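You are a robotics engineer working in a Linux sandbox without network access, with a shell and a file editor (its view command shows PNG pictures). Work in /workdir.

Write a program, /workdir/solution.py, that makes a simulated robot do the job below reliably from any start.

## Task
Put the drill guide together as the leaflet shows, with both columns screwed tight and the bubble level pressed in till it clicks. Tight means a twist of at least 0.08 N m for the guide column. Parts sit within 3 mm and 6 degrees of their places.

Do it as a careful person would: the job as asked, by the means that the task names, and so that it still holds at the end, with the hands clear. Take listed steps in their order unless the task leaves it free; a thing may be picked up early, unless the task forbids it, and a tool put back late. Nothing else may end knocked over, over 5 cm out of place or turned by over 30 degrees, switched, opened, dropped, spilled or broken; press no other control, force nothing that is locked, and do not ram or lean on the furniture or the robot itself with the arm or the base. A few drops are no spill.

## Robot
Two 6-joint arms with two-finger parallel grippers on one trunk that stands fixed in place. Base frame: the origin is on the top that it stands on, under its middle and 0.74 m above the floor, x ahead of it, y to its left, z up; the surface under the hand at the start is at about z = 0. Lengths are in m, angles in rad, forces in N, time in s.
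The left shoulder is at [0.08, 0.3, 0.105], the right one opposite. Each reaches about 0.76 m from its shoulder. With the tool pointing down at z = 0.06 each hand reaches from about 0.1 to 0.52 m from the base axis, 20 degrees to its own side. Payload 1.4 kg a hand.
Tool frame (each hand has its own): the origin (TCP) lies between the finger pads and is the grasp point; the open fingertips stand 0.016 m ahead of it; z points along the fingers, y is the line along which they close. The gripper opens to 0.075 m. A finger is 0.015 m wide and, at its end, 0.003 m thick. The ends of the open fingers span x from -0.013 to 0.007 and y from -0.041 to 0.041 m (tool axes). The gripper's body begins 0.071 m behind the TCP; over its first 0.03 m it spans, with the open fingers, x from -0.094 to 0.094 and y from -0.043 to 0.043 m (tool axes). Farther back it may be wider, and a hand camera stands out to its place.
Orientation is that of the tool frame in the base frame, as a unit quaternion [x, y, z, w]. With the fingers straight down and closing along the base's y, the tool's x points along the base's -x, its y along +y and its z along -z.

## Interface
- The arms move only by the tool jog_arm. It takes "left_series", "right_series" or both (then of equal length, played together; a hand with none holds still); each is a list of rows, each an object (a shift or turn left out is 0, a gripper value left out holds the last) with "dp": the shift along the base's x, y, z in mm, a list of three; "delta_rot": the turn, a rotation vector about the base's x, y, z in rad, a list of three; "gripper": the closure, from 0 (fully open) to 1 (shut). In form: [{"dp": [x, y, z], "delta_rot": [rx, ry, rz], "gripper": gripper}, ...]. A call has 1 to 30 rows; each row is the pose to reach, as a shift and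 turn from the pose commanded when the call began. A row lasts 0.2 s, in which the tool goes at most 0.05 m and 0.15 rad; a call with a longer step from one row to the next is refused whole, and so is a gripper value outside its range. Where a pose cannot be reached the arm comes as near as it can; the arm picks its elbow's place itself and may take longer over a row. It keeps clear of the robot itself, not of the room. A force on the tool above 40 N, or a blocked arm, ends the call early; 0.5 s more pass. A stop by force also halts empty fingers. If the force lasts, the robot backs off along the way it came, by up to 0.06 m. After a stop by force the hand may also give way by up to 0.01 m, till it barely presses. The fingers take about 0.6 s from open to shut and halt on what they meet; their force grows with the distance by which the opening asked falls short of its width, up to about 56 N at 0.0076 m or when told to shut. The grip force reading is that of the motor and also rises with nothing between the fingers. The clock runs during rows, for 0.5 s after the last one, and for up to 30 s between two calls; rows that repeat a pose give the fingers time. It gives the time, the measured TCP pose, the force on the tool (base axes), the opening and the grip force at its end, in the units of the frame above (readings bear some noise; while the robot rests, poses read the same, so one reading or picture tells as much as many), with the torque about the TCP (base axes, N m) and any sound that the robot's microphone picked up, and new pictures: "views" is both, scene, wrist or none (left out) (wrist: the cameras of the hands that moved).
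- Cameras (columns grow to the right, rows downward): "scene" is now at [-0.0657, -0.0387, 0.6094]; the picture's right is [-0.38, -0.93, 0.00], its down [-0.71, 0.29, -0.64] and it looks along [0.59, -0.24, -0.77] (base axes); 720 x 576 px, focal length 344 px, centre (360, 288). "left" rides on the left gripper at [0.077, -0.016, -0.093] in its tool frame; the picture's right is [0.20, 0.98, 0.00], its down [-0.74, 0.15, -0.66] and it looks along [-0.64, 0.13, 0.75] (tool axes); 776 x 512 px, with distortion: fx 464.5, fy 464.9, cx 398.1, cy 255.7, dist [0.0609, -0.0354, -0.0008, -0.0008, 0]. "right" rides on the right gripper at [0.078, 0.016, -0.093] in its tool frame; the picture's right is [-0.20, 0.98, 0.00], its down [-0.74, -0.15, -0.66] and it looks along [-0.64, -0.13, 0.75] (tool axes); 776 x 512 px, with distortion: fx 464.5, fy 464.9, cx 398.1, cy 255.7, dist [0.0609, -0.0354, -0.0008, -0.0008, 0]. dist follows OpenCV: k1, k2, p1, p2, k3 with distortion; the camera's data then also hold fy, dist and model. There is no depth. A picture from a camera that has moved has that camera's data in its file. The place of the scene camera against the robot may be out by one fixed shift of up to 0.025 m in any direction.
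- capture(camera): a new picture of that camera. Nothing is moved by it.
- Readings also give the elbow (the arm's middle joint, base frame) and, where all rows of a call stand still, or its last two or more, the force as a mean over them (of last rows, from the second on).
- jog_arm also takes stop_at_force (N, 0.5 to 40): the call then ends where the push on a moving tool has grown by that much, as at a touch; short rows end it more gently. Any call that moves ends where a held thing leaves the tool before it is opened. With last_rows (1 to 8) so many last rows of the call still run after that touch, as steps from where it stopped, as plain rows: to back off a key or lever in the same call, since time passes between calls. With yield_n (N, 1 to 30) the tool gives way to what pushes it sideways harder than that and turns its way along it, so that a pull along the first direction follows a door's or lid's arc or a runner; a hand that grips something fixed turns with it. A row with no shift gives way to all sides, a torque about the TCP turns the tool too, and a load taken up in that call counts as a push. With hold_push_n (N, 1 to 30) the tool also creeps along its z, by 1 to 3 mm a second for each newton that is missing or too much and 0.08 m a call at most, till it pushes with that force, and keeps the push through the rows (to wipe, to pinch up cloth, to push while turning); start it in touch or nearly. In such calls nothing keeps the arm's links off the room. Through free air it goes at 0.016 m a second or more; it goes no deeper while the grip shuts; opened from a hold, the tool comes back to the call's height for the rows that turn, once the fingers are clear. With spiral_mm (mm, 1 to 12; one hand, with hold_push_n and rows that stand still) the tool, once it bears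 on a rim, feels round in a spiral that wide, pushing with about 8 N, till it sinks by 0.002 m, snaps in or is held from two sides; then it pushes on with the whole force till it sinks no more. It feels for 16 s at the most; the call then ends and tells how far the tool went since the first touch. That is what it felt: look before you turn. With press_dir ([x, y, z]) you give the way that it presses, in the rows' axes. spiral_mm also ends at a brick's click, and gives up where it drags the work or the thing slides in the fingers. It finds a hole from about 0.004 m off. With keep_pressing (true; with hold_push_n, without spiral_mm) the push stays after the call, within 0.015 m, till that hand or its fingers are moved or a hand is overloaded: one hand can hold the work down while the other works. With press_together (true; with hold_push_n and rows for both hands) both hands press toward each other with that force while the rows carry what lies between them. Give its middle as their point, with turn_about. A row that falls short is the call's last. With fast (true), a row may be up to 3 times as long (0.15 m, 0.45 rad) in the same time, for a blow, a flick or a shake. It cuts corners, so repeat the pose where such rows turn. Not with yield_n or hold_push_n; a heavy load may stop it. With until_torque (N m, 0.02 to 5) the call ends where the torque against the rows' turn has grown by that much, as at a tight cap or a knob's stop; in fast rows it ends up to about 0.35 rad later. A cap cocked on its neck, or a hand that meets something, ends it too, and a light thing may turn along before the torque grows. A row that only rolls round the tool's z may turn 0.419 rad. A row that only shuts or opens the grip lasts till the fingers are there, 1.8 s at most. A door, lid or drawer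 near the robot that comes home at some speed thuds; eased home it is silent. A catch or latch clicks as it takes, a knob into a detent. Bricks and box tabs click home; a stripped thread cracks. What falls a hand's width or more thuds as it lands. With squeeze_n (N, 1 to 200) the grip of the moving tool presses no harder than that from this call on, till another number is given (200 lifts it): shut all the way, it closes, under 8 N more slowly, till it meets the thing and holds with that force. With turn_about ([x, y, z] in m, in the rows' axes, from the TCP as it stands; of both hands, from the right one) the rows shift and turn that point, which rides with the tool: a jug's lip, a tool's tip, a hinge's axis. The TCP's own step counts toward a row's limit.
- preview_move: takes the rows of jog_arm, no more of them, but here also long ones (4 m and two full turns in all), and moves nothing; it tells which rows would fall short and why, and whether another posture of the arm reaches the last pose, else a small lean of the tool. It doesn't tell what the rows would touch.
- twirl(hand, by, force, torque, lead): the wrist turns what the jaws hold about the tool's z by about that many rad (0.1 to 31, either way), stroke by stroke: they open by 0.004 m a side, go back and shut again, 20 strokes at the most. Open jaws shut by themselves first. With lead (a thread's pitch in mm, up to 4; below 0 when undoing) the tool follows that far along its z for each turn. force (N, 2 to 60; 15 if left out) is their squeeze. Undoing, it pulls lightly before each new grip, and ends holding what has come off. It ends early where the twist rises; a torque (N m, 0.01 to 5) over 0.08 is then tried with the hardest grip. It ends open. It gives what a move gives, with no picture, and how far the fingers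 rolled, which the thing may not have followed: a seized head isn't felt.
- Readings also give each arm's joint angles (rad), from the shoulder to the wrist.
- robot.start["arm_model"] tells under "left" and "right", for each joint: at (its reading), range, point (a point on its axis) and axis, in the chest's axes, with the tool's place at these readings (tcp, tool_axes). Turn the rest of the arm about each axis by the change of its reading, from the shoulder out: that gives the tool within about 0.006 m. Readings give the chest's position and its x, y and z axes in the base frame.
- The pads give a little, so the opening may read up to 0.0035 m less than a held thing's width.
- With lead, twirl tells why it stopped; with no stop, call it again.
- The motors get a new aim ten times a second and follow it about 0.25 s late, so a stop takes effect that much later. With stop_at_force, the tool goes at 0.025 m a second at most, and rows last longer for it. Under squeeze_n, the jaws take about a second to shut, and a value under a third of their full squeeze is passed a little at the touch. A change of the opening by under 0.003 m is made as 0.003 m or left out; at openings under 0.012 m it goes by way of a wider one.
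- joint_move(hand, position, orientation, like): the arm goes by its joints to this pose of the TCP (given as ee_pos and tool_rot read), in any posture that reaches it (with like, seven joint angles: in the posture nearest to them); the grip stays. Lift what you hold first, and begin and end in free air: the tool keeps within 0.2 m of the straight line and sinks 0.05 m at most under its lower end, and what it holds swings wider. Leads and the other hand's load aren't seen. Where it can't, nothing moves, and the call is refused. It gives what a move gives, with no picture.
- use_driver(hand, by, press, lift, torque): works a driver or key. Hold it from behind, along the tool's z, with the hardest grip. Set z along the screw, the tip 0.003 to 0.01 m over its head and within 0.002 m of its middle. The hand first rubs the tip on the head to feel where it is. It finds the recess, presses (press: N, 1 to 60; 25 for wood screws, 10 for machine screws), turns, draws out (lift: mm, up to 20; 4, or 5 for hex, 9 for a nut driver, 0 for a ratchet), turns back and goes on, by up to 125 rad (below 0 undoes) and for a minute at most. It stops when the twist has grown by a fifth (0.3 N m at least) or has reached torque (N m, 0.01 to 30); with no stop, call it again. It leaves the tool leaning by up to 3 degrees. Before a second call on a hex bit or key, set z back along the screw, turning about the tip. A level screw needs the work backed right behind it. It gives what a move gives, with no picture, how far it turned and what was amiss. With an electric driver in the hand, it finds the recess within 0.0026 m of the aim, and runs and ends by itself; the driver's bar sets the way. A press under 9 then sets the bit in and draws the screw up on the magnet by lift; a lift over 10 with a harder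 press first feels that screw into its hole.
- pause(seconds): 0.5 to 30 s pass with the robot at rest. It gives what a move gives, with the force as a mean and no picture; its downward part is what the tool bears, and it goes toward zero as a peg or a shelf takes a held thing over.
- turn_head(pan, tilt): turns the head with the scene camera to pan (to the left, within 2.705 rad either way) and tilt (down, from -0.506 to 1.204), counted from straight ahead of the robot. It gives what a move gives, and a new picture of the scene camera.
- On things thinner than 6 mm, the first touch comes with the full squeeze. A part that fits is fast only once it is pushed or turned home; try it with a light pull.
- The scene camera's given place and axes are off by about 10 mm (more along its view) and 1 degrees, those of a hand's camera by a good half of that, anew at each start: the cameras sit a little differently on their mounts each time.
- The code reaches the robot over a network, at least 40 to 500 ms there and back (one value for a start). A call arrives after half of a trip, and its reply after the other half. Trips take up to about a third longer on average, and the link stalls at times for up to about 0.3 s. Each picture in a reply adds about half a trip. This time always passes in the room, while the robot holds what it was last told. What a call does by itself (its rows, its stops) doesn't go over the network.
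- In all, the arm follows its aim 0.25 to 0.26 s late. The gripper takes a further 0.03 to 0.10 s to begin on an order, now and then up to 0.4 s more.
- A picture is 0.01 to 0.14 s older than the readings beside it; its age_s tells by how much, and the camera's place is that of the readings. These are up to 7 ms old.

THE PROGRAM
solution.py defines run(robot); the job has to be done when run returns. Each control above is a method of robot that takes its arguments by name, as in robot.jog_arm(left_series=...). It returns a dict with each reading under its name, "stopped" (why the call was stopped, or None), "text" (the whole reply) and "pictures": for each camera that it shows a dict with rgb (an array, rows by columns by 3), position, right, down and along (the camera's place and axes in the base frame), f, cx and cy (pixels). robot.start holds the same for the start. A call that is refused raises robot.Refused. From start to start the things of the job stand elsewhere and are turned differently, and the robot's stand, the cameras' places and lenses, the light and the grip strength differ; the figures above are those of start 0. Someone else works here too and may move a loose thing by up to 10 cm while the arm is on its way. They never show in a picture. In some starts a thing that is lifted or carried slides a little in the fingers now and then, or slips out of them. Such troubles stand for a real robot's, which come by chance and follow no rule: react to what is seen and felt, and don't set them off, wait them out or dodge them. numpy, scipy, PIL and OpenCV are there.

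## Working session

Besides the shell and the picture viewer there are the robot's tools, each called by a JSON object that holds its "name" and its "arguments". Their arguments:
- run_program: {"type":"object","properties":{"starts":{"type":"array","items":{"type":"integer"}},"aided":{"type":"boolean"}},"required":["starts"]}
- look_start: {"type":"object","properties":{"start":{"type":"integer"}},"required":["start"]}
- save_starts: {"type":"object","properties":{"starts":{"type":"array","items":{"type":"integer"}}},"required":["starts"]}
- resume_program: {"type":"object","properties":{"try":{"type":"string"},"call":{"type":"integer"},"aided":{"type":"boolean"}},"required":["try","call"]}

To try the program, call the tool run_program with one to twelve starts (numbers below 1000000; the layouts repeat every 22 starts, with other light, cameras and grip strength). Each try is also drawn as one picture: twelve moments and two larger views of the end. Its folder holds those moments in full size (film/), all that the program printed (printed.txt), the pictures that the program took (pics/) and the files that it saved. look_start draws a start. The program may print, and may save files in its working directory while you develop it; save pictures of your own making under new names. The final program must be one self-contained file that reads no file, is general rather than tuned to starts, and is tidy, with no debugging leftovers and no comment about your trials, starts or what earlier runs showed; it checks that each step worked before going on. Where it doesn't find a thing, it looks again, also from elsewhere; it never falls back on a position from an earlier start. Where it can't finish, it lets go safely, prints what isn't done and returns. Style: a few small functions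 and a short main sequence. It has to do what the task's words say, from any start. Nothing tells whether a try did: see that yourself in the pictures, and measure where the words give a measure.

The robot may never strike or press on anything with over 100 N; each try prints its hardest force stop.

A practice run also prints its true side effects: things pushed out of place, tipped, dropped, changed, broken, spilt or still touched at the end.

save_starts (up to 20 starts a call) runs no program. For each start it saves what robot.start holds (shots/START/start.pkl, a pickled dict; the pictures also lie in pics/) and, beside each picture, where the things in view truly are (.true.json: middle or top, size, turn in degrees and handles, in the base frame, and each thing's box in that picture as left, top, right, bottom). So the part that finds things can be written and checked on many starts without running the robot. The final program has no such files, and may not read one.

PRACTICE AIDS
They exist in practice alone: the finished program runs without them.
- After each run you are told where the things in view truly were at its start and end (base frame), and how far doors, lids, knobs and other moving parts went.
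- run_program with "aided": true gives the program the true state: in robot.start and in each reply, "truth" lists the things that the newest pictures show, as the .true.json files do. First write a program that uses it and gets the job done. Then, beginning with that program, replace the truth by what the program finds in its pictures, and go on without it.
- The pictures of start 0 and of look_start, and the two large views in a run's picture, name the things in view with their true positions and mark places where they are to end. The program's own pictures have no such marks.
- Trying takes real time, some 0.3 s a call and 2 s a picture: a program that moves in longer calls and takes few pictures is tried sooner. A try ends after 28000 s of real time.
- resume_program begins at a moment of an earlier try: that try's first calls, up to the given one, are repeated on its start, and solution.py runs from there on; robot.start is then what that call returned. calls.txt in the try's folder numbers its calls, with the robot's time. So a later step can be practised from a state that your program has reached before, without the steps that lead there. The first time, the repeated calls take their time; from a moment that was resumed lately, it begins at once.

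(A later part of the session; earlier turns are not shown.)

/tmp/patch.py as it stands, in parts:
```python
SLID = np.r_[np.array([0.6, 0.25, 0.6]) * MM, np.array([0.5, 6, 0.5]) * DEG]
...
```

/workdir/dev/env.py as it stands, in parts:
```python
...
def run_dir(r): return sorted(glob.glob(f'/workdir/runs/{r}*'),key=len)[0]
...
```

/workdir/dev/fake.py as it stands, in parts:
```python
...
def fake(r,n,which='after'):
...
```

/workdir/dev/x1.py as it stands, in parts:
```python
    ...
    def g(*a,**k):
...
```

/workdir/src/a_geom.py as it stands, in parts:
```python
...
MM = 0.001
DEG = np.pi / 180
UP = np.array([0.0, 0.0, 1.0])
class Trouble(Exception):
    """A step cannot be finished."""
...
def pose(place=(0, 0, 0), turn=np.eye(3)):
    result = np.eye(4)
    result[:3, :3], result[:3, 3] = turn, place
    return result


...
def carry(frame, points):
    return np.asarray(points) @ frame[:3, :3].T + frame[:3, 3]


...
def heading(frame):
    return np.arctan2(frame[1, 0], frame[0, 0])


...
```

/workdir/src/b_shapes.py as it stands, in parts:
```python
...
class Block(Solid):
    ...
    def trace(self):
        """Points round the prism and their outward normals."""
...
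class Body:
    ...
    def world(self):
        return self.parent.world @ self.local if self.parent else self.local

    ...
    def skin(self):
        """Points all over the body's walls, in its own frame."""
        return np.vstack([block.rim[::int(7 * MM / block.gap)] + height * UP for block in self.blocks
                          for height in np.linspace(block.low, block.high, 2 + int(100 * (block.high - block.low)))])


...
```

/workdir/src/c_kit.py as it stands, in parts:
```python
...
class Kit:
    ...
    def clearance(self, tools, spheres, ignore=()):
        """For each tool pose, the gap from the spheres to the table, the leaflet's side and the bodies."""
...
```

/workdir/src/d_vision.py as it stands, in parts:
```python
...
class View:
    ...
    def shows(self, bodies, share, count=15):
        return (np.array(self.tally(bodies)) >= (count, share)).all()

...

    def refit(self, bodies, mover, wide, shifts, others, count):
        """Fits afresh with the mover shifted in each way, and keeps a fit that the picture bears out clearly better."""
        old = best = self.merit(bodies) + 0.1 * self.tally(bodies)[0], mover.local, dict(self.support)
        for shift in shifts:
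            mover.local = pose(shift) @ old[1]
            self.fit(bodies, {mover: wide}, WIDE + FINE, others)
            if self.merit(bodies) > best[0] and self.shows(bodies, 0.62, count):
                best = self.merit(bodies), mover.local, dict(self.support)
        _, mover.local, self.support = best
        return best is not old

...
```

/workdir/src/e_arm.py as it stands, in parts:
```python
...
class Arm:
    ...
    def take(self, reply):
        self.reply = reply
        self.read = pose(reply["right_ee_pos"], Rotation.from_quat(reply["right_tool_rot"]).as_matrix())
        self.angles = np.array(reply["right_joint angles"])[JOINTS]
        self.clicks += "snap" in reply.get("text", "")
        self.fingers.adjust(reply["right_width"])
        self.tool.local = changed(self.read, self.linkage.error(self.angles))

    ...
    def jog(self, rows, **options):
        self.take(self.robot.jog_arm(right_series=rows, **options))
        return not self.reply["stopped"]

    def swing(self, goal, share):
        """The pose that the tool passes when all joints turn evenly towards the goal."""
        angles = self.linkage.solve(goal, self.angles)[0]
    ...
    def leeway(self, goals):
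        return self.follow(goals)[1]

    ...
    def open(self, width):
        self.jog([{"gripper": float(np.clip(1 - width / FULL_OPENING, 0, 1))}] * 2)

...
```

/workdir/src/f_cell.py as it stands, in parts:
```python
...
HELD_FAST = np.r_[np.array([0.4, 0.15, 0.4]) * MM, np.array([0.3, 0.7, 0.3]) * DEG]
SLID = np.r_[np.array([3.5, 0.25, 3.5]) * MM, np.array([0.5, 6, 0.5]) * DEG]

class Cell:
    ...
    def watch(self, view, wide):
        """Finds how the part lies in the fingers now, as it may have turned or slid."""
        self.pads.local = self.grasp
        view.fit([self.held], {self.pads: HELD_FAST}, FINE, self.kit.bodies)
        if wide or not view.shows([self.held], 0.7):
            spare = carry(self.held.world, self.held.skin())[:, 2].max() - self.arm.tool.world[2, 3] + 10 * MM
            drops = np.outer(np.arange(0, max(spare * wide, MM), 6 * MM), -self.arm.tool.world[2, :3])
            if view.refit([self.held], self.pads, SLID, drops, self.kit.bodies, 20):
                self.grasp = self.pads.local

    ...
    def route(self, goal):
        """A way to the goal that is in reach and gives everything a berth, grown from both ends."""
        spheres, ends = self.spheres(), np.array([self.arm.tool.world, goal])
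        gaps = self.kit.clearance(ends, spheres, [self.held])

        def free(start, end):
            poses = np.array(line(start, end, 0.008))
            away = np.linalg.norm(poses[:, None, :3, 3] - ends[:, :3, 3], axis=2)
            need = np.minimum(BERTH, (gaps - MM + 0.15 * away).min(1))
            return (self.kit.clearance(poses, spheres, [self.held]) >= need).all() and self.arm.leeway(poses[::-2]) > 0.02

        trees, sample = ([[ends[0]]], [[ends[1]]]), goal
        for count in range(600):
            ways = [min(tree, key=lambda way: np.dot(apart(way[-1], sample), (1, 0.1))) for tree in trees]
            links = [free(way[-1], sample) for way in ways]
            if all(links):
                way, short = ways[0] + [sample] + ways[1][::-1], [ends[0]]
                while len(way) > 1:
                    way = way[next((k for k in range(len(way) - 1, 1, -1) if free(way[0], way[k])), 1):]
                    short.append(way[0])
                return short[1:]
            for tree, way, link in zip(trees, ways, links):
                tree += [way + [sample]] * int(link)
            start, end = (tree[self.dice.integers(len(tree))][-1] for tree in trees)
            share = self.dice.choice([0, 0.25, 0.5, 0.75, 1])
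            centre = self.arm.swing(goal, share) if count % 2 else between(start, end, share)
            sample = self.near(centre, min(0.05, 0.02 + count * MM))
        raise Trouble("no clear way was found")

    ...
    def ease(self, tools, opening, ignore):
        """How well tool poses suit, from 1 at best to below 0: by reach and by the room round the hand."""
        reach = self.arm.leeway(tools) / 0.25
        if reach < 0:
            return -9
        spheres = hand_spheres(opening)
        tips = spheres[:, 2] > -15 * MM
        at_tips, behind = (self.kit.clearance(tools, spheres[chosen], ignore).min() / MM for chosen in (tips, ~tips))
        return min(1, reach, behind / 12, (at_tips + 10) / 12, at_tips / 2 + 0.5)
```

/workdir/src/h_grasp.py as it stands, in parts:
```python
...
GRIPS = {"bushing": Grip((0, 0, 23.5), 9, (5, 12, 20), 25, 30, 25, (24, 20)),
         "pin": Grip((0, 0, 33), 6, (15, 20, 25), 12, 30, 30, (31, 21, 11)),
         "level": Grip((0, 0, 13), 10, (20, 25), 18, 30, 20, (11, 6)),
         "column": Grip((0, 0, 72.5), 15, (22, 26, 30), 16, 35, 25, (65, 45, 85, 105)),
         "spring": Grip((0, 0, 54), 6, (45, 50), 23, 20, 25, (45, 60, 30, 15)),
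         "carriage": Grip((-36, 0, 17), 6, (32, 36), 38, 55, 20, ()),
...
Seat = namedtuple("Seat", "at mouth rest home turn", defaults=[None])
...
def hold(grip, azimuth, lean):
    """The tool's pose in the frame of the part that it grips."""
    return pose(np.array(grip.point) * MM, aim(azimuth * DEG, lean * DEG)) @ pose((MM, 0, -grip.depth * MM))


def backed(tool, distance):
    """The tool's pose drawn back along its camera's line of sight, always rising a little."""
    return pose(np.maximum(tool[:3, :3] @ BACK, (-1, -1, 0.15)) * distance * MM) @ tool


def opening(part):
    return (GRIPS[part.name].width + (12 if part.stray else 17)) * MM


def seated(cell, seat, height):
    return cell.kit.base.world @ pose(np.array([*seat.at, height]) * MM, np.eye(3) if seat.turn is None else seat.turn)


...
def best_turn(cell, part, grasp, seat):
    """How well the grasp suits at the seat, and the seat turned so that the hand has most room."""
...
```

```bash
cd /workdir; cat /tmp/patch.py; cat dev/dbg.py dev/x1.py dev/x2.py dev/x5.py dev/s.sh dev/lg.py dev/rw.py dev/fake.py dev/vm.py
```

```text
SLID = np.r_[np.array([0.6, 0.25, 0.6]) * MM, np.array([0.5, 6, 0.5]) * DEG]
def watch(self, view, wide):
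    self.pads.local = self.grasp
    view.fit([self.held], {self.pads: HELD_FAST}, FINE, self.kit.bodies)
    if wide and not view.shows([self.held],0.72) and (e['tag']!='insert' or foot(self,self.held)[2]>42):
        old=view.tally([self.held]); l=self.pads.local
        spare = carry(self.held.world, self.held.skin())[:, 2].max() - self.pads.world[2, 3]
        drops = np.outer(np.arange(-6*MM, min(spare, 0.025), 2 * MM), -self.arm.tool.world[2, :3])
        r=view.refit([self.held], self.pads, SLID, drops, self.kit.bodies, 20)
        print('      refit',r,e['n'],self.held.name,np.round(old,2),np.round(view.tally([self.held]),2),np.round(change(l,self.pads.local)/doubt(1,1,1,1),1))
        if r: self.grasp = self.pads.local
Cell.watch=watch

# ======================= dev harness =======================
import pickle, os, time, sys
np.set_printoptions(linewidth=220,suppress=True,precision=2)
_kit=Kit.__init__
def _k(s): _kit(s); s.all=list(s.bodies)
Kit.__init__=_k
LOG=[]; NPIC=[0]; OUT=[]
def say(*a):
    OUT.append(' '.join(str(x) for x in a))
def overlay(view,bodies,others=None,z=1):
    im=(255*(view.rgb[:,:,::-1].clip(0,255)/255.)**0.7).astype(np.uint8)
    if z!=1: im=cv2.resize(im,None,fx=z,fy=z,interpolation=cv2.INTER_CUBIC)
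    for b in bodies:
        rows=view.outline(b,[o for o in (others or bodies) if o.blocks])
        if not len(rows): continue
        px,n,_=view.pixels(b,rows); f,_,w=view.match(b,rows,2); e=np.abs(((f-px)*n).sum(1))
        for u,ok in zip(px,(e<1.2)&(w>.1)): cv2.circle(im,tuple(np.int32(np.round(((u+.5)*z-.5)*16))),14,(0,255,0) if ok else (0,0,255),-1,cv2.LINE_AA,4)
    return im[::-1,::-1].copy()
def fmt(T): return f"{np.round(T[:3,3]*1000,1)} r{np.round(rotvec(T[:3,:3])/DEG,1)}"
class Spy:
    def __init__(s,robot): s._r=robot; s.start=robot.start; s.Refused=robot.Refused; s.n=0
    def __getattr__(s,name):
        f=getattr(s._r,name)
        def call(**kw):
            r=f(**kw); s.n+=1
            if name=='capture': NPIC[0]+=1; s.truth=r.get('truth'); return r
            if 'right_ee_pos' not in r: say(f'  [{s.n}] {name}',r['text']); return r
            extra=[l for l in r['text'].split('\n') if not l.startswith(('left_','right_','chest','head','time_s','right joints','stops so'))]
            rows=kw.get('right_series'); d=''
            if rows: d=f"n{len(rows)} dp{np.round(rows[-1].get('dp',[0,0,0]),1)} dr{np.round(np.array(rows[-1].get('delta_rot',[0,0,0]))/DEG,1)}"+(f" g{rows[-1]['gripper']:.2f}" if 'gripper' in rows[-1] else '')
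            o={k:(np.round(v,3) if not isinstance(v,str) else v) for k,v in kw.items() if k!='right_series'}
            say(f"  [{s.n}] t{r['time_s']:.0f} {name if name!='jog_arm' else ''}{d} {' '.join(f'{k}={v}' for k,v in o.items())} -> {np.round(np.array(r['right_ee_pos'])*1000,1)} F{np.array(r['right_wrist_force'])} M{np.array(r['right_moment'])} w{r['right_width']*1000:.1f} gf{r['right_finger_force']}",*(['>>']+extra if extra else []))
            return r
        return call
def record(view,arm,kit,tag,before=None):
    bodies=kit.bodies
    im=overlay(view,CELL[0].known()+[arm.fingers]); cv2.putText(im,f'{NPIC[0]} {tag}',(5,25),0,0.7,(0,255,255),2)
    cv2.imwrite(f'v{NPIC[0]:03d}.jpg',im,[cv2.IMWRITE_JPEG_QUALITY,85])
    LOG.append(dict(n=NPIC[0],tag=tag,before=before,after=state(arm,kit),read=arm.read,q=arm.angles,w=arm.fingers.width,linkage=dict(arm.linkage.__dict__),known=[kit.all.index(b) for b in CELL[0].known()],strays=[k for k,b in enumerate(kit.all) if b.stray],call=arm.robot.n,truth=getattr(arm.robot,'truth',None)))
    say(f"  pic{NPIC[0]} {tag} tcp{np.round(arm.tool.world[:3,3]*1000,1)} off{np.round(change(arm.read,arm.tool.world)[:3]*1000,1)} fix{np.round(change([x for x in before if x[0]=='tool'][0][2],arm.tool.world)[:3]*1000,1)} "+' '.join(f"{b.name[:4]}{c}/{h:.2f}" for b,(c,h) in view.support.items() if c>=10))
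def state(arm,kit):
    al=kit.all+[arm.tool,arm.camera,CELL[0].pads]
    return [(b.name,al.index(b.parent) if b.parent else None,b.local.copy()) for b in al]
def finish():
    open('trace.txt','w').write('\n'.join(OUT)+'\n'); pickle.dump(LOG,open('log.pkl','wb'))
TAG=['']; CELL=[None]
_look=Cell.look
def look(s,wide=False,doubts=(),tag=''):
    CELL[0]=s; b=state(s.arm,s.kit); g=s.grasp; v=_look(s,wide,doubts); record(v,s.arm,s.kit,tag or TAG[0],b)
    if s.held: say('     held',np.round(foot(s,s.held),1),'t',tilt(s.held.world),'SLID' if g is not s.grasp else '',tr(s.arm.robot,s.held.name))
    for p in doubts:
        if p is not s.held: say('     ',p.name,fmt(inverse(s.kit.base.world)@p.world),tr(s.arm.robot,p.name))
    return v
Cell.look=look
_refit=View.refit
def refit(v,b,m,*a):
    l=m.local; h=v.tally(b); r=_refit(v,b,m,*a)
    if r: say('     REFIT',m.name,np.round(change(l,m.local)/doubt(1,1,1,1),1),np.round(h,2),np.round(v.tally(b),2))
    return r
View.refit=refit
def tr(robot,*names):
    t=getattr(robot,'truth',None) or []
    if isinstance(t,dict): t=t.get('things',[])
    return ' | '.join(f"{x['name'][-8:]} {np.round(np.array(x['centre'])*1000,1)} y{x['yaw']} t{x.get('tilt')}" for x in t if any(' '+n in x['name'] for n in names))
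def tilt(T): return round(np.arccos(np.clip(T[2,2],-1,1))/DEG)
def axis(p,T): return f"mid{np.round(carry(T,p.size[1]/2*UP)*1000)} t{tilt(T)} dir{round(np.arctan2(T[1,2],T[0,2])/DEG) if p.name!='carriage' else round(heading(T)/DEG)}"
def _wrap(name):
    f=globals()[name]
    def g(*a,**k):
        t=time.process_time(); quiet=name in('best_grasp','best_pinch','best_turn','best_rest','polish')
        if not quiet: say('==',name,*[x.name if isinstance(x,Body) else np.round(x.at) for x in a[1:3] if isinstance(x,(Body,Seat))]); TAG[0]=name
        try: r=f(*a,**k)
        except Trouble as e:
            if not hasattr(e,'told'): say('   !!',name,e); e.told=1
            raise
        if name in('best_grasp','best_pinch'):
            if r is None: say('   >',name,'none')
            else: T=a[1].world@r[1]; say('   >',name,'at',r[0].point[2],'az',round(np.arctan2(-T[0,1],T[1,1])/DEG),'lean',round(np.arccos(-r[1][2,2])/DEG),'tool tilt',180-tilt(T),'cpu',round(time.process_time()-t,1))
        if name=='best_turn' and TAG[0] in('lift','carry_over'): say('      yaw',np.round(r[0],2),np.round(heading(pose(turn=r[1].turn))/DEG))
        if name=='best_rest' and TAG[0]=='put_down' and r[1]: say('   > rest',np.round(r[0],2),axis(a[1],seated(a[0],r[1],r[1].rest)))
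        if name=='polish': say('   > polish',np.round(r[0],2),axis(a[1],r[1]))
        if name=='find': say('   > found',axis(a[1],a[1].world),'TRUE',tr(a[0].arm.robot,a[1].name),'cpu',round(time.process_time()-t))
        return r
    globals()[name]=g
for _n in ('pick','lift','carry_over','insert','gauge','let_go','fit_level','fit_column','best_grasp','best_pinch','best_rest','best_turn','find','polish','put_down','recover','check_base','retire'): _wrap(_n)
_route=Cell.route
def route(s,goal):
    t=time.process_time(); r=_route(s,goal); say('   route',[np.round(p[:3,3]*1000) for p in r],'cpu',round(time.process_time()-t,1)); return r
Cell.route=route
def restore(robot,no,run,pic):
    now=robot.start; st=pickle.load(open(f'/workdir/shots/{no}/start.pkl','rb')); robot.start=st
    c=Cell(robot); CELL[0]=c; e=[e for e in pickle.load(open(f'/workdir/runs/{run}/log.pkl','rb')) if e['n']<=pic][-1]
    al=c.kit.all+[c.arm.tool,c.arm.camera,c.pads]
    for b,(n,par,loc) in zip(al,e['after']):
        b.parent=al[par] if par is not None else None; b.local=loc
        if b.parent is c.pads: c.held=b
    c.grasp=c.pads.local.copy(); [setattr(c.kit.all[k],'stray',True) for k in e.get('strays',[])]; c.arm.linkage.__dict__.update(e['linkage'])
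    c.arm.take(now); NPIC[0]=pic
    return c
import traceback
SHARE=[0.0]; ONLY=[None]; RNG=[None]; DONE=set(); KEEP_ON=[False]
_carry=carry_over
def carry_over(c,part,seat):
    "practice fault: open the fingers on the way, once a step"
    key=(part,tuple(seat.at)); a=c.arm; rng=RNG[0]
    if TAG[0]=='pick' and key not in DONE and not part.stray:
        DONE.add(key)
        if rng.random()<SHARE[0] and (ONLY[0] is None or part.name in ONLY[0]):
            lift(c,part,min(seat.mouth+HOVER,rng.uniform(40,130)))
            if rng.random()<0.3: p=line(a.tool.world,pose(15*MM*UP)@a.tool.world,0.008)
            else:
                s=best_turn(c,part,inverse(c.in_hand()),seat)[1]
                p=line(a.tool.world,c.route(placing(c,s,s.mouth+HOVER))[0],0.025)[:int(rng.integers(1,4))]
            rows=a.rows(a.read,a.follow(p)[0]); rows=rows+[dict(rows[-1]) for _ in range(3)]; k=max(0,len(p)-2)
            rows[k]['gripper']=1-(GRIPS[part.name].width+14)/75; rows[k+2]['gripper']=1.0
            a.jog(rows); a.jog([{'gripper':1.0}]*3); say('   > DROP',axis(part,part.world),'w',round(a.fingers.width*1000,1))
            check_hold(c,part); raise Trouble('stopped')
    return _carry(c,part,seat)
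def job(c,left):
    for name,step,*args in left:
        say('#### step',name)
        try: step(c,*args)
        except Trouble as t:
            say('TROUBLE',t); print(name,':',t)
            if not KEEP_ON[0] or name in ('column','carriage','spring'): break
            try: retire(c)
            except Trouble as t: say('TROUBLE',t); break
            if c.lost: c.kit.bodies.remove(c.lost); c.lost=None
    try: retire(c)
    except Trouble as t: say('TROUBLE',t); print(t)
def start(robot): c=Cell(Spy(robot)); CELL[0]=c; return c,steps(c)
def run(robot):
    t0=time.time(); RNG[0]=np.random.default_rng(int(robot.start['pictures']['right']['rgb'].sum()))
    try: job(*start(robot))
    except Exception: say(traceback.format_exc()); print(traceback.format_exc()[-600:])
    finally: finish(); print('real',round(time.time()-t0),'cpu',round(time.process_time()),'pics',NPIC[0])
SHARE[0]=1.0; KEEP_ON[0]=True
def start(robot): c=Cell(Spy(robot)); CELL[0]=c; return c,steps(c)[:6]
#!/bin/bash
# short trace: s.sh run
grep -nE '^####|^== (recover|put_down|gauge|find|check_base|retire)|   >|!!|TROUBLE|>> .*(left the tool|thud|force)|SLID|Traceback' runs/$1/trace.txt | cut -c1-${2:-200}
# share of the part in the last withdraw view + count of insert looks
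import sys,glob,re
for d in sorted(glob.glob(f'/workdir/runs/{sys.argv[1]}*')):
    try: L=open(d+'/trace.txt').read().split('\n')
    except Exception: continue
    out=[]; n=0
    for i,l in enumerate(L):
        if l.startswith('  pic') and ' insert ' in l: n+=1
        if l.startswith('== let_go'):
            nm=l.split()[2][:4]; pics=[x for x in L[i+1:i+12] if x.startswith('  pic') and 'let_go' in x]
            if pics: out.append(f"{nm}[{n}] "+','.join(m[len(nm):] for m in re.findall(nm+r'\d+/[\d.]+',pics[-1])))
            n=0
    print(d[14:],' '.join(out))
# replay of in-hand tracking: rw.py run [names] ; one line per held stretch
exec(open('/workdir/dev/fake.py').read())
if os.path.exists('/tmp/patch.py'): exec(open('/tmp/patch.py').read())
names=sys.argv[2].split(',') if len(sys.argv)>2 else list(GRIPS); verbose=len(sys.argv)>3
for d in sorted(glob.glob(f'/workdir/runs/{sys.argv[1]}*')):
    r=os.path.basename(d); L=pickle.load(open(d+'/log.pkl','rb')); fs=pics_of(r)
    c=Cell(Fake(int(d.split('start')[-1]))); al=c.kit.all+[c.arm.tool,c.arm.camera,c.pads]
    prev=None; base=None; rows=[]; lastz=0
    def flush():
        global rows
        if rows:
            a=np.array([x[1:] for x in rows]); print(r[4:],rows[0][0],f'pics {int(a[0,0])}-{int(a[-1,0])}','err med',np.round(np.median(a[:,1:4],0),1),'max',np.round(np.abs(a[:,1:4]).max(0),1),'dtilt max',np.round(np.abs(a[:,4]).max()),'slid',[int(n) for n in a[a[:,5]>0,0]],'share',np.round(a[:,6].min(),2))
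        rows=[]
    for e in L:
        for b,(nm,par,loc) in zip(al,e['after']): b.parent=al[par] if par is not None else None; b.local=loc
        held=[b for b in al if b.parent is c.pads]; held=held[0] if held else None
        T=e['truth'] or []; T=T.get('things',[]) if isinstance(T,dict) else T
        base=([t for t in T if t['name']=='drill guide base']+[base])[0]
        z=c.arm.tool.world[2,3]; rose=z-lastz>0.004; lastz=z
        if held is not prev: flush(); c.grasp=e['before'][-1][2]
        prev=held
        if not held or held.name not in names: continue
        c.held=held; c.arm.fingers.adjust(e['w']); v=View(load_pic(fs[e['n']]),c.arm.camera,c.arm.fingers)
        g=c.grasp; wide=e['tag'] in('lift','recover') or rose and e['tag']=='insert'
        c.watch(v,wide)
        mid=carry(inverse(c.kit.base.world),held.middle)/MM
        tt=[t for t in T if ' '+held.name in t['name']]
        if not tt or not base: continue
        B=upright(base['centre'][0],base['centre'][1],0.012,base['yaw']*DEG)
        t=min(tt,key=lambda t:np.linalg.norm(carry(inverse(B),t['centre'])/MM-mid)); err=mid-carry(inverse(B),t['centre'])/MM
        near=np.linalg.norm(mid[:2])<70
        row=(held.name,e['n'],*(err*(1 if near else (0,0,1))),tilt(held.world) - t['tilt'] if 0 else np.arccos(min(1,held.world[2,2]))/DEG-t['tilt'],g is not c.grasp,v.tally([held])[1])
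        rows.append(row)
        if verbose: print('   ',e['n'],'W' if wide else ' ',np.round(foot(c,held),1),np.round(err,1),'tilt',round(np.arccos(min(1,held.world[2,2]))/DEG),t['tilt'],np.round(v.tally([held]),2),'SLID'*(g is not c.grasp))
    flush()
# a cell without a robot, in the state of a logged picture
exec(open('/workdir/dev/env.py').read())
class Fake:
    class Refused(Exception): pass
    def __init__(s,no): s.start=load_start(no%22)
    def preview_move(s,**k): return {'text':''}
def fake(r,n,which='after'):
    e=[e for e in pickle.load(open(run_dir(r)+'/log.pkl','rb')) if e['n']<=n][-1]
    c=Cell(Fake(int(run_dir(r).split('start')[-1]))); al=c.kit.all+[c.arm.tool,c.arm.camera,c.pads]
    for b,(nm,par,loc) in zip(al,e[which]):
        b.parent=al[par] if par is not None else None; b.local=loc
        if b.parent is c.pads: c.held=b
    c.grasp=c.pads.local; c.arm.read,c.arm.angles=e['read'],e['q']; c.arm.fingers.adjust(e['w'])
    if 'linkage' in e: c.arm.linkage.__dict__.update(e['linkage']); c.kit.bodies=[c.kit.all[k] for k in e['known']] if 'strays' not in e else c.kit.bodies; c.lost=([b for k,b in enumerate(c.kit.all) if k not in e['known']]+[None])[0]; [setattr(c.kit.all[k],'stray',True) for k in e.get('strays',[])]
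    c.arm.learn(False)
    fs=pics_of(r); c.arm.picture=lambda: View(load_pic(fs[n]),c.arm.camera,c.arm.fingers)
    return c,e
import sys,cv2,numpy as np
# mont.py run out x0 y0 x1 y1 zoom n n n
run=sys.argv[1]; x0,y0,x1,y1=map(int,sys.argv[2:6]); z=float(sys.argv[6]); ims=[]
for n in sys.argv[7:]:
    im=cv2.imread(f'/workdir/runs/{run}/v{int(n):03d}.jpg')[y0:y1,x0:x1]; im=cv2.resize(im,None,fx=z,fy=z,interpolation=cv2.INTER_CUBIC)
    cv2.putText(im,n,(5,25),0,0.8,(0,255,255),2); ims.append(im)
c=max(1,1600//ims[0].shape[1])
while len(ims)%c and len(ims)>c: ims.append(ims[0]*0)
cv2.imwrite('/tmp/m.png',np.vstack([np.hstack(ims[i:i+c]) for i in range(0,len(ims),c)]))
```

```bash
cd /workdir; cp -r src dev/src_024; rm /tmp/patch.py; cat dev/env.py; python - <<'E'
import re
def sub(f,a,b):
    s=open(f).read(); assert s.count(a)==1,(f,a,s.count(a)); open(f,'w').write(s.replace(a,b))
# vision
sub('src/d_vision.py','def refit(self, bodies, mover, wide, shifts, others, count):','def refit(self, bodies, mover, wide, shifts, others, count, share=0.62):')
sub('src/d_vision.py','self.shows(bodies, 0.62, count)','self.shows(bodies, share, count)')
# arm
sub('src/e_arm.py','''        self.take(self.robot.jog_arm(right_series=rows, **options))
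''','''        try:
            self.take(self.robot.jog_arm(right_series=rows, **options))
        except self.robot.Refused as refusal:
            raise Trouble(f"a move was refused ({refusal})") from refusal
''')
# cell
sub('src/f_cell.py','SLID = np.r_[np.array([3.5, 0.25, 3.5]) * MM','SLID = np.r_[np.array([0.6, 0.25, 0.6]) * MM')
sub('src/f_cell.py','''        if wide or not view.shows([self.held], 0.7):
            spare = carry(self.held.world, self.held.skin())[:, 2].max() - self.arm.tool.world[2, 3] + 10 * MM
            drops = np.outer(np.arange(0, max(spare * wide, MM), 6 * MM), -self.arm.tool.world[2, :3])
            if view.refit([self.held], self.pads, SLID, drops, self.kit.bodies, 20):
''','''        if wide and not view.shows([self.held], 0.72):
            spare = carry(self.held.world, self.held.skin())[:, 2].max() - self.pads.world[2, 3]
            drops = np.outer(np.arange(-6 * MM, min(spare, 25 * MM), 2 * MM), -self.arm.tool.world[2, :3])
            if view.refit([self.held], self.pads, SLID, drops, self.kit.bodies, 20, 0.75):
''')
sub('src/f_cell.py','''        spheres, ends = self.spheres(), np.array([self.arm.tool.world, goal])
''','''        if self.arm.leeway([goal]) <= 0.02:
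            raise Trouble("a pose is out of reach")
        spheres, ends = self.spheres(), np.array([self.arm.tool.world, goal])
''')
sub('src/f_cell.py','''        """How well tool poses suit, from 1 at best to below 0: by reach and by the room round the hand."""''','''        """How well a way of the tool suits, from 1 at best to below 0: by reach and by the room round the hand."""''')
sub('src/f_cell.py','''        at_tips, behind = (self.kit.clearance(tools, spheres[chosen], ignore).min() / MM for chosen in (tips, ~tips))
''','''        fine = np.concatenate([np.linspace(start, end, 4) for start, end in zip(tools, tools[1:])])
        at_tips = self.kit.clearance(fine, spheres[tips], ignore).min() / MM
        behind = self.kit.clearance(tools, spheres[~tips], ignore).min() / MM
''')
E
```

```text
import glob,pickle,numpy as np,sys
exec(''.join(open(f).read() for f in sorted(glob.glob('/workdir/src/[a-z]_*.py')) if not f.endswith('z_main.py')))
np.set_printoptions(linewidth=220,suppress=True,precision=2)
def load_start(n): return pickle.load(open(f'/workdir/shots/{n}/start.pkl','rb'))
import json,os,copy
sys.path.insert(0,'/workdir/dev'); from mont import mont
exec(open('/workdir/dev/dbg.py').read())
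def run_dir(r): return sorted(glob.glob(f'/workdir/runs/{r}*'),key=len)[0]
def pics_of(r): return sorted(glob.glob(run_dir(r)+'/pics/*_right.json'),key=lambda f:int(os.path.basename(f).split('_')[0]))
def load_pic(f):
    p=json.load(open(f)); p['rgb']=cv2.imread(f[:-5]+'.png')[:,:,::-1].copy(); return p
def replay(r,n,which='after',f=None):
    "kit, tool, view for logged picture n of run r"
    e=[e for e in pickle.load(open(run_dir(r)+'/log.pkl','rb')) if e['n']==n][-1]
    kit=Kit(); tool=Body('tool'); cam=Body('camera',tool); fing=Fingers('fingers',tool); fing.adjust(e['w'])
    al=kit.bodies+[tool,cam,Body('pads',tool)]
    for b,(nm,par,loc) in zip(al,e[which]): b.parent=al[par] if par is not None else None; b.local=loc
    fs=pics_of(r); first=min(x['n'] for x in pickle.load(open(run_dir(r)+'/log.pkl','rb')))
    return kit,tool,View(load_pic(fs[n if first<4 else n-first+(len(fs)>0 and fs[0].endswith('000_right.json'))]),cam,fing),e
def crop(view,bodies,others,P,size=140,z=4,plain=False):
    im=overlay(view,[] if plain else bodies,others,z); u=(view.project(carry(inverse(view.camera.world),P))+.5)*z
    u=np.array([im.shape[1],im.shape[0]])-u; h=size*z//2
    return cv2.getRectSubPix(im,(2*h,2*h),tuple(map(float,u)))
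```

```bash
cd /workdir; ls runs | tail -12; grep -n "#### step spindle" runs/024*start1/trace.txt; awk '/#### step spindle/{f=1} f' runs/024*start1/trace.txt | cut -c1-210 | head -90
```

```text
023_start0
023_start13
023_start19
023_start21
024_start1
024_start11
024_start13
024_start15
024_start16
024_start2
024_start20
024_start7
1263:#### step spindle
#### step spindle
  [869] preview_move every row is in reach
   > best_grasp at 110 az 67 lean 62 tool tilt 62 cpu 1.5
== pick spindle
  [870] t1019 n2 dp[0 0 0] dr[0. 0. 0.] g0.52  -> [ 319.8 -123.4  146.4] F[1.  1.1 0.5] M[0.02 0.02 0.01] w35.7 gf0.1
   route [array([ 295., -173.,  135.]), array([ 459., -166.,  177.]), array([ 588., -127.,  135.])] cpu 0.6
  [871] t1021 n4 dp[-24.  -51.8  -9.3] dr[1.5 0.3 0.6]  -> [ 295.2 -174.9  137.4] F[-0.2  1.1  1.8] M[-0.04  0.01 -0.01] w35.7 gf0.0
  [872] t1023 n8 dp[163.9   7.9  42.9] dr[  7.8 -20.5  22. ]  -> [ 458.5 -167.7  179.3] F[-1.9 -1.4 -1. ] M[ 0.    0.   -0.01] w35.7 gf0.1
  [873] t1025 n7 dp[128.1  41.1 -40.5] dr[ 2.8 -9.3 39.8]  -> [ 587.3 -126.4  140.3] F[-3.7  1.  -0.8] M[-0.01 -0.03 -0.01] w35.7 gf0.1
  pic326 pick tcp[ 586.  -129.1  137.6] off[-1.3 -2.7 -2.7] fix[-2.5 -2.6  1. ] stan56/0.93 spin125/0.78
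  [875] t1027 n4 dp[ 9.9 23.5 -5.9] dr[ 0.   0.1 -0.1]  -> [ 596.1 -102.7  135. ] F[-4.2 -0.6 -1.3] M[-0.01  0.    0.  ] w35.7 gf0.1
  pic327 pick tcp[ 596.5 -108.   131.2] off[ 0.4 -5.3 -3.8] fix[ 1.2 -2.4 -1. ] stan55/0.87 spin125/0.86
  [877] t1028 n3 dp[ 7.9 22.1 -2.8] dr[ 0.   0.1 -0.1]  -> [604.6 -80.2 132.6] F[-4.2 -1.2 -0.9] M[ 0.03 -0.03  0.03] w35.7 gf0.0
  pic328 pick tcp[605.4 -84.8 128.3] off[ 0.8 -4.6 -4.3] fix[-0.1  0.9 -0.5] stan39/0.85 spin127/0.78
  [879] t1030 n4 dp[0 0 0] dr[0. 0. 0.] g1.00 squeeze_n=40 -> [605.5 -80.1 132.4] F[-3.9 -0.2 -0.8] M[ 0.06 -0.08  0.06] w18.4 gf39.1
  pic329 pick tcp[606.4 -83.6 127.7] off[ 0.9 -3.5 -4.7] fix[ 0.1  1.1 -0.4] stan39/0.87 spin106/0.91
      spindle [206.3  22.4   3.9] r[ 0.8  0.1 -6.4]  spindle [606. -78.  79.] y-3.0 t1
  [881] t1032 n7 dp[ 0.3  0.1 64. ] dr[-0. -0. -0.]  -> [604.6 -80.7 192.5] F[6.8 0.  1. ] M[0.03 0.03 0.05] w18.4 gf38.9
== carry_over spindle [0 0]
== lift spindle
  [882] t1034 n3 dp[ 0.1  0.  20.1] dr[-0. -0.  0.]  -> [604.3 -80.8 213.2] F[-4.  -1.6 -2.9] M[ 0.03 -0.06 -0.02] w18.4 gf38.3
  pic330 lift tcp[604.7 -84.4 208.5] off[ 0.4 -3.6 -4.7] fix[0. 0. 0.] spin113/0.81
     held [203.2  21.1  84.6] t 1   spindle [604. -80. 159.] y-3.0 t1
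      yaw 0.62 10.0
   route [array([ 519., -192.,  274.]), array([ 389., -222.,  224.])] cpu 0.5
  [884] t1038 n8 dp[ -83.  -109.7   65.4] dr[ -0.2  -0.4 -11.1]  -> [ 521.5 -190.6  276.7] F[ 5.5 -0.8  1.9] M[-0.06  0.04 -0.07] w18.4 gf38.4
   !! carry_over a pose is out of reach
== recover spindle [0 0]
  pic331 recover tcp[ 519.5 -192.5  272. ] off[-2.  -1.9 -4.7] fix[0. 0. 0.] spin113/0.81
     held [112.8 -83.4 148.2] t 1   spindle [ 521. -188.  224.] y-14.0 t1
== carry_over spindle [0 0]
== lift spindle
  [886] t1040 n2 dp[-0.  0. -0.] dr[ 0. -0. -0.]  -> [ 521.5 -190.6  276. ] F[2.7 0.4 0.9] M[-0.01 -0.04  0.  ] w18.4 gf38.1
  pic332 lift tcp[ 519.5 -192.5  271.3] off[-2.  -1.9 -4.7] fix[0. 0. 0.] spin113/0.79
     held [112.9 -83.3 147.4] t 1   spindle [ 521. -188.  224.] y-14.0 t1
      yaw 0.62 10.0
   route [array([ 485., -193.,  263.]), array([ 389., -222.,  224.])] cpu 0.3
  [888] t1042 n3 dp[-34.6  -1.   -8.4] dr[ 1.2 -1.5 -5.2]  -> [ 486.4 -191.7  266.9] F[ 2.6 -0.8 -0.3] M[ 0.01 -0.01  0.02] w18.4 gf37.2
   !! carry_over a pose is out of reach
== recover spindle [0 0]
  pic333 recover tcp[ 484.8 -193.1  262.1] off[-1.6 -1.4 -4.8] fix[0. 0. 0.] spin113/0.79
     held [ 81.2 -80.6 138.4] t 1   spindle [ 488. -191.  214.] y-22.0 t1
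== carry_over spindle [0 0]
== lift spindle
  [890] t1044 n2 dp[ 0.  0. 10.] dr[ 0.  0. -0.]  -> [ 485.8 -191.6  277.9] F[-2.  -1.7 -3.6] M[0.03 0.01 0.  ] w18.4 gf37.4
  pic334 lift tcp[ 484.2 -193.   273.1] off[-1.6 -1.4 -4.8] fix[0. 0. 0.] spin113/0.81
     held [ 81.3 -80.7 149.4] t 2   spindle [ 487. -190.  226.] y-22.0 t2
      yaw 0.62 10.0
   route [array([ 467., -202.,  260.]), array([ 389., -222.,  224.])] cpu 0.0
  [892] t1046 n3 dp[-17.   -9.4 -13. ] dr[ 0.2  0.2 -8.7]  -> [ 469.  -200.4  263.8] F[ 2.  -0.5  0.2] M[ 0.05 -0.03  0.03] w18.4 gf37.1
   !! carry_over a pose is out of reach
== recover spindle [0 0]
  pic335 recover tcp[ 467.2 -201.7  259. ] off[-1.8 -1.3 -4.8] fix[0. 0. 0.] spin113/0.78
     held [ 64.  -89.3 135.2] t 1   spindle [ 471. -200.  211.] y-30.0 t1
== carry_over spindle [0 0]
== lift spindle
  [894] t1048 n2 dp[ 0.  0. 10.] dr[ 0.  0. -0.]  -> [ 468.8 -200.5  275.6] F[-1.5 -0.2 -2.5] M[-0.02 -0.03  0.01] w18.4 gf37.1
  pic336 lift tcp[ 467.  -201.8  270.8] off[-1.8 -1.3 -4.8] fix[0. 0. 0.] spin113/0.83
     held [ 64.2 -89.4 147.1] t 1   spindle [ 470. -200.  223.] y-31.0 t1
      yaw 0.62 10.0
   route [array([ 454., -187.,  304.]), array([ 389., -222.,  224.])] cpu 0.1
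  [896] t1050 n3 dp[-12.2  15.1  33.5] dr[-5.5  2.2  5.1]  -> [ 456.3 -186.1  309.6] F[-3.4 -0.5 -4.5] M[ 0.02 -0.01  0.03] w18.4 gf37.3
   !! carry_over a pose is out of reach
== recover spindle [0 0]
  pic337 recover tcp[ 454.2 -187.4  304.9] off[-2.1 -1.3 -4.7] fix[0. 0. 0.] spin113/0.80
     held [ 46.9 -83.8 181.2] t 4   spindle [ 455. -190.  258.] y-25.0 t4
== carry_over spindle [0 0]
== lift spindle
  [898] t1052 n2 dp[ 0. -0.  0.] dr[ 0. -0. -0.]  -> [ 456.3 -186.   309.7] F[-1.3 -0.2 -3.1] M[ 0.01 -0.01  0.01] w18.4 gf36.7
  pic338 lift tcp[ 454.2 -187.3  305. ] off[-2.1 -1.3 -4.7] fix[0. 0. 0.] spin113/0.82
     held [ 47.  -83.9 181.3] t 5   spindle [ 455. -190.  258.] y-25.0 t4
      yaw 0.61 10.0
   route [array([ 405., -245.,  208.]), array([ 389., -222.,  224.])] cpu 0.1
  [900] t1055 n6 dp[-47.4 -59.7 -97.3] dr[ 0.2  0.3 20.6]  -> [ 410.8 -246.7  212.9] F[ 0.6  0.6 -0.5] M[-0.04  0.    0.02] w18.4 gf37.5
   !! carry_over a pose is out of reach
== recover spindle [0 0]
  pic339 recover tcp[ 408.7 -242.4  212.8] off[-2.1  4.3 -0.1] fix[2.2 3.7 4.2] colu57/0.89 colu68/0.87 carr112/0.88 stan68/0.99 spin113/0.84
     held [   2.8 -134.9   89. ] t 4   spindle [ 411. -248.  162.] y-4.0 t4
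== carry_over spindle [0 0]
== lift spindle
  [902] t1058 n7 dp[ 0.2 -0.  60.1] dr[-0. -0.  0.]  -> [ 410.7 -246.5  272.6] F[-2.2  1.4 -3. ] M[-0.01 -0.02 -0.01] w18.4 gf36.9
  pic340 lift tcp[ 409.4 -240.7  275.2] off[-1.3  5.8  2.6] fix[1.1 1.5 2.7] colu34/0.82 spin113/0.83
     held [   3.9 -132.1  151.4] t 3   spindle [ 410. -248.  222.] y-4.0 t4
      yaw 0.62 10.0
   route [array([ 416., -199.,  233.]), array([ 388., -223.,  224.])] cpu 0.1
  [904] t1060 n4 dp[  5.4  42.2 -42.2] dr[ 0.8 -0.5  1.4]  -> [ 415.7 -203.6  230.7] F[ 3.4 -1.9  1.4] M[0.04 0.   0.05] w18.4 gf37.7
   !! carry_over a pose is out of reach
== recover spindle [0 0]
  pic341 recover tcp[ 416.2 -201.5  231.4] off[0.5 2.1 0.7] fix[ 0.1 -3.2 -1.7] colu31/1.00 colu38/0.97 spin113/0.81
     held [ 13.6 -91.5 107.6] t 3   spindle [ 417. -206.  179.] y-3.0 t3
```

```bash
cd /workdir; cat > /tmp/a1.py <<'E'
exec(open('/workdir/dev/fake.py').read())
import re
for r in ('024_start1','024_start7','024_start11','024_start13','024_start15','024_start16','024_start20'):
    L=open(run_dir(r)+'/trace.txt').read(); t=L[:L.index('#### step spindle')]; n=int(re.findall(r'pic(\d+) ',t)[-1])
    c,e=fake(r,n); sp=c.kit.parts['spindle'][0]; g=GRIPS['spindle']; seat=Seat((0,0),124,33,33)
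    print(r,np.round(sp.world[:3,3]*1000),round(heading(sp.world)/DEG))
    for lean in (55,58,62,66):
        row=[]
        for az in (30,35,40,45,50,60,70):
            tool=sp.world@hold(g,az,lean); way=[backed(tool,45),backed(tool,22),tool,pose(g.lift*MM*UP)@tool]
            row.append(c.ease(way,opening(sp),[sp]))
        th,ts=best_turn(c,sp,hold(g,0,lean),seat)
        tool=seated(c,ts,84)@hold(g,0,lean)
        print('  ',lean,np.round(row,2),'there',round(th,2),round(heading(pose(turn=ts.turn))/DEG),np.round([c.arm.leeway([backed(tool,b)]) for b in (110,90,70)],2))
E
python /tmp/a1.py
```

```text
024_start1 [608. -80.  16.] -3
   55 [-1.24 -0.22  0.76  1.    1.    1.   -9.  ] there 0.66 80 [-0.11  0.    0.11]
   58 [-1.28 -0.18  0.77  1.    1.    1.    1.  ] there 0.72 80 [-0.12  0.    0.12]
   62 [-0.95 -0.02  0.98  1.    1.    1.    1.  ] there 0.82 80 [-0.14 -0.    0.13]
   66 [-0.64  0.37  1.    1.    1.    1.    1.  ] there 0.86 80 [-0.17 -0.02  0.14]
024_start7 [607. -56.  16.] 0
   55 [-1.2  -0.27  0.72  1.    1.   -9.   -9.  ] there 0.69 80 [0.05 0.16 0.26]
   58 [-1.17 -0.25  0.73  1.    1.    1.   -9.  ] there 0.74 80 [0.06 0.18 0.29]
   62 [-0.92  0.02  0.91  1.    1.    1.    1.  ] there 0.83 80 [0.07 0.21 0.34]
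   66 [-0.58  0.38  1.    1.    1.    1.    1.  ] there 0.89 80 [0.08 0.24 0.39]
024_start11 [598. -45.  16.] 4
   55 [-1.17 -0.25  0.74  1.    1.    1.   -9.  ] there 0.69 80 [0.02 0.13 0.23]
   58 [-1.18 -0.23  0.75  1.    1.    1.   -9.  ] there 0.73 80 [0.02 0.14 0.26]
   62 [-0.93  0.02  0.93  1.    1.    1.    1.  ] there 0.82 80 [0.02 0.16 0.3 ]
   66 [-0.57  0.38  1.    1.    1.    1.    1.  ] there 0.89 80 [0.02 0.18 0.34]
024_start13 [611. -73.  16.] -5
   55 [-1.27 -0.33  0.67  1.    1.    1.   -9.  ] there 0.68 80 [0.13 0.24 0.35]
   58 [-1.22 -0.31  0.68  1.    1.    1.    1.  ] there 0.74 80 [0.14 0.26 0.38]
   62 [-0.91 -0.01  0.86  1.    1.    1.    1.  ] there 0.86 90 [-0.22 -0.1   0.03]
   66 [-0.54  0.34  1.    1.    1.    1.    1.  ] there 0.93 90 [-0.27 -0.13  0.02]
024_start15 [604. -72.  16.] 1
   55 [-1.22 -0.3   0.7   1.    1.    1.   -9.  ] there 0.71 80 [0.03 0.14 0.25]
   58 [-1.18 -0.27  0.71  1.    1.    1.   -9.  ] there 0.75 80 [0.03 0.15 0.27]
   62 [-0.92  0.01  0.9   1.    1.    1.    1.  ] there 0.84 80 [0.03 0.17 0.31]
   66 [-0.6   0.36  1.    1.    1.    1.    1.  ] there 0.91 80 [0.03 0.19 0.35]
024_start16 [605. -90.  16.] -4
   55 [-1.21 -0.3   0.69  1.    1.    1.   -9.  ] there 0.67 80 [0.05 0.16 0.27]
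   58 [-1.22 -0.27  0.7   1.    1.    1.    1.  ] there 0.71 80 [0.05 0.17 0.29]
   62 [-0.97 -0.03  0.89  1.    1.    1.    1.  ] there 0.8 80 [0.05 0.19 0.33]
   66 [-0.56  0.34  1.    1.    1.    1.    1.  ] there 0.88 80 [0.04 0.2  0.36]
024_start20 [609. -57.  16.] -1
   55 [-1.28 -0.35  0.64  1.    1.    1.   -9.  ] there 0.68 80 [0.2 0.3 0.4]
   58 [-1.22 -0.33  0.65  1.    1.    1.   -9.  ] there 0.78 90 [-0.13 -0.01  0.11]
   62 [-0.94 -0.03  0.84  1.    1.    1.    1.  ] there 0.93 90 [-0.14 -0.01  0.12]
   66 [-0.61  0.32  1.    1.    1.    1.    1.  ] there 0.93 90 [-0.17 -0.02  0.14]
```

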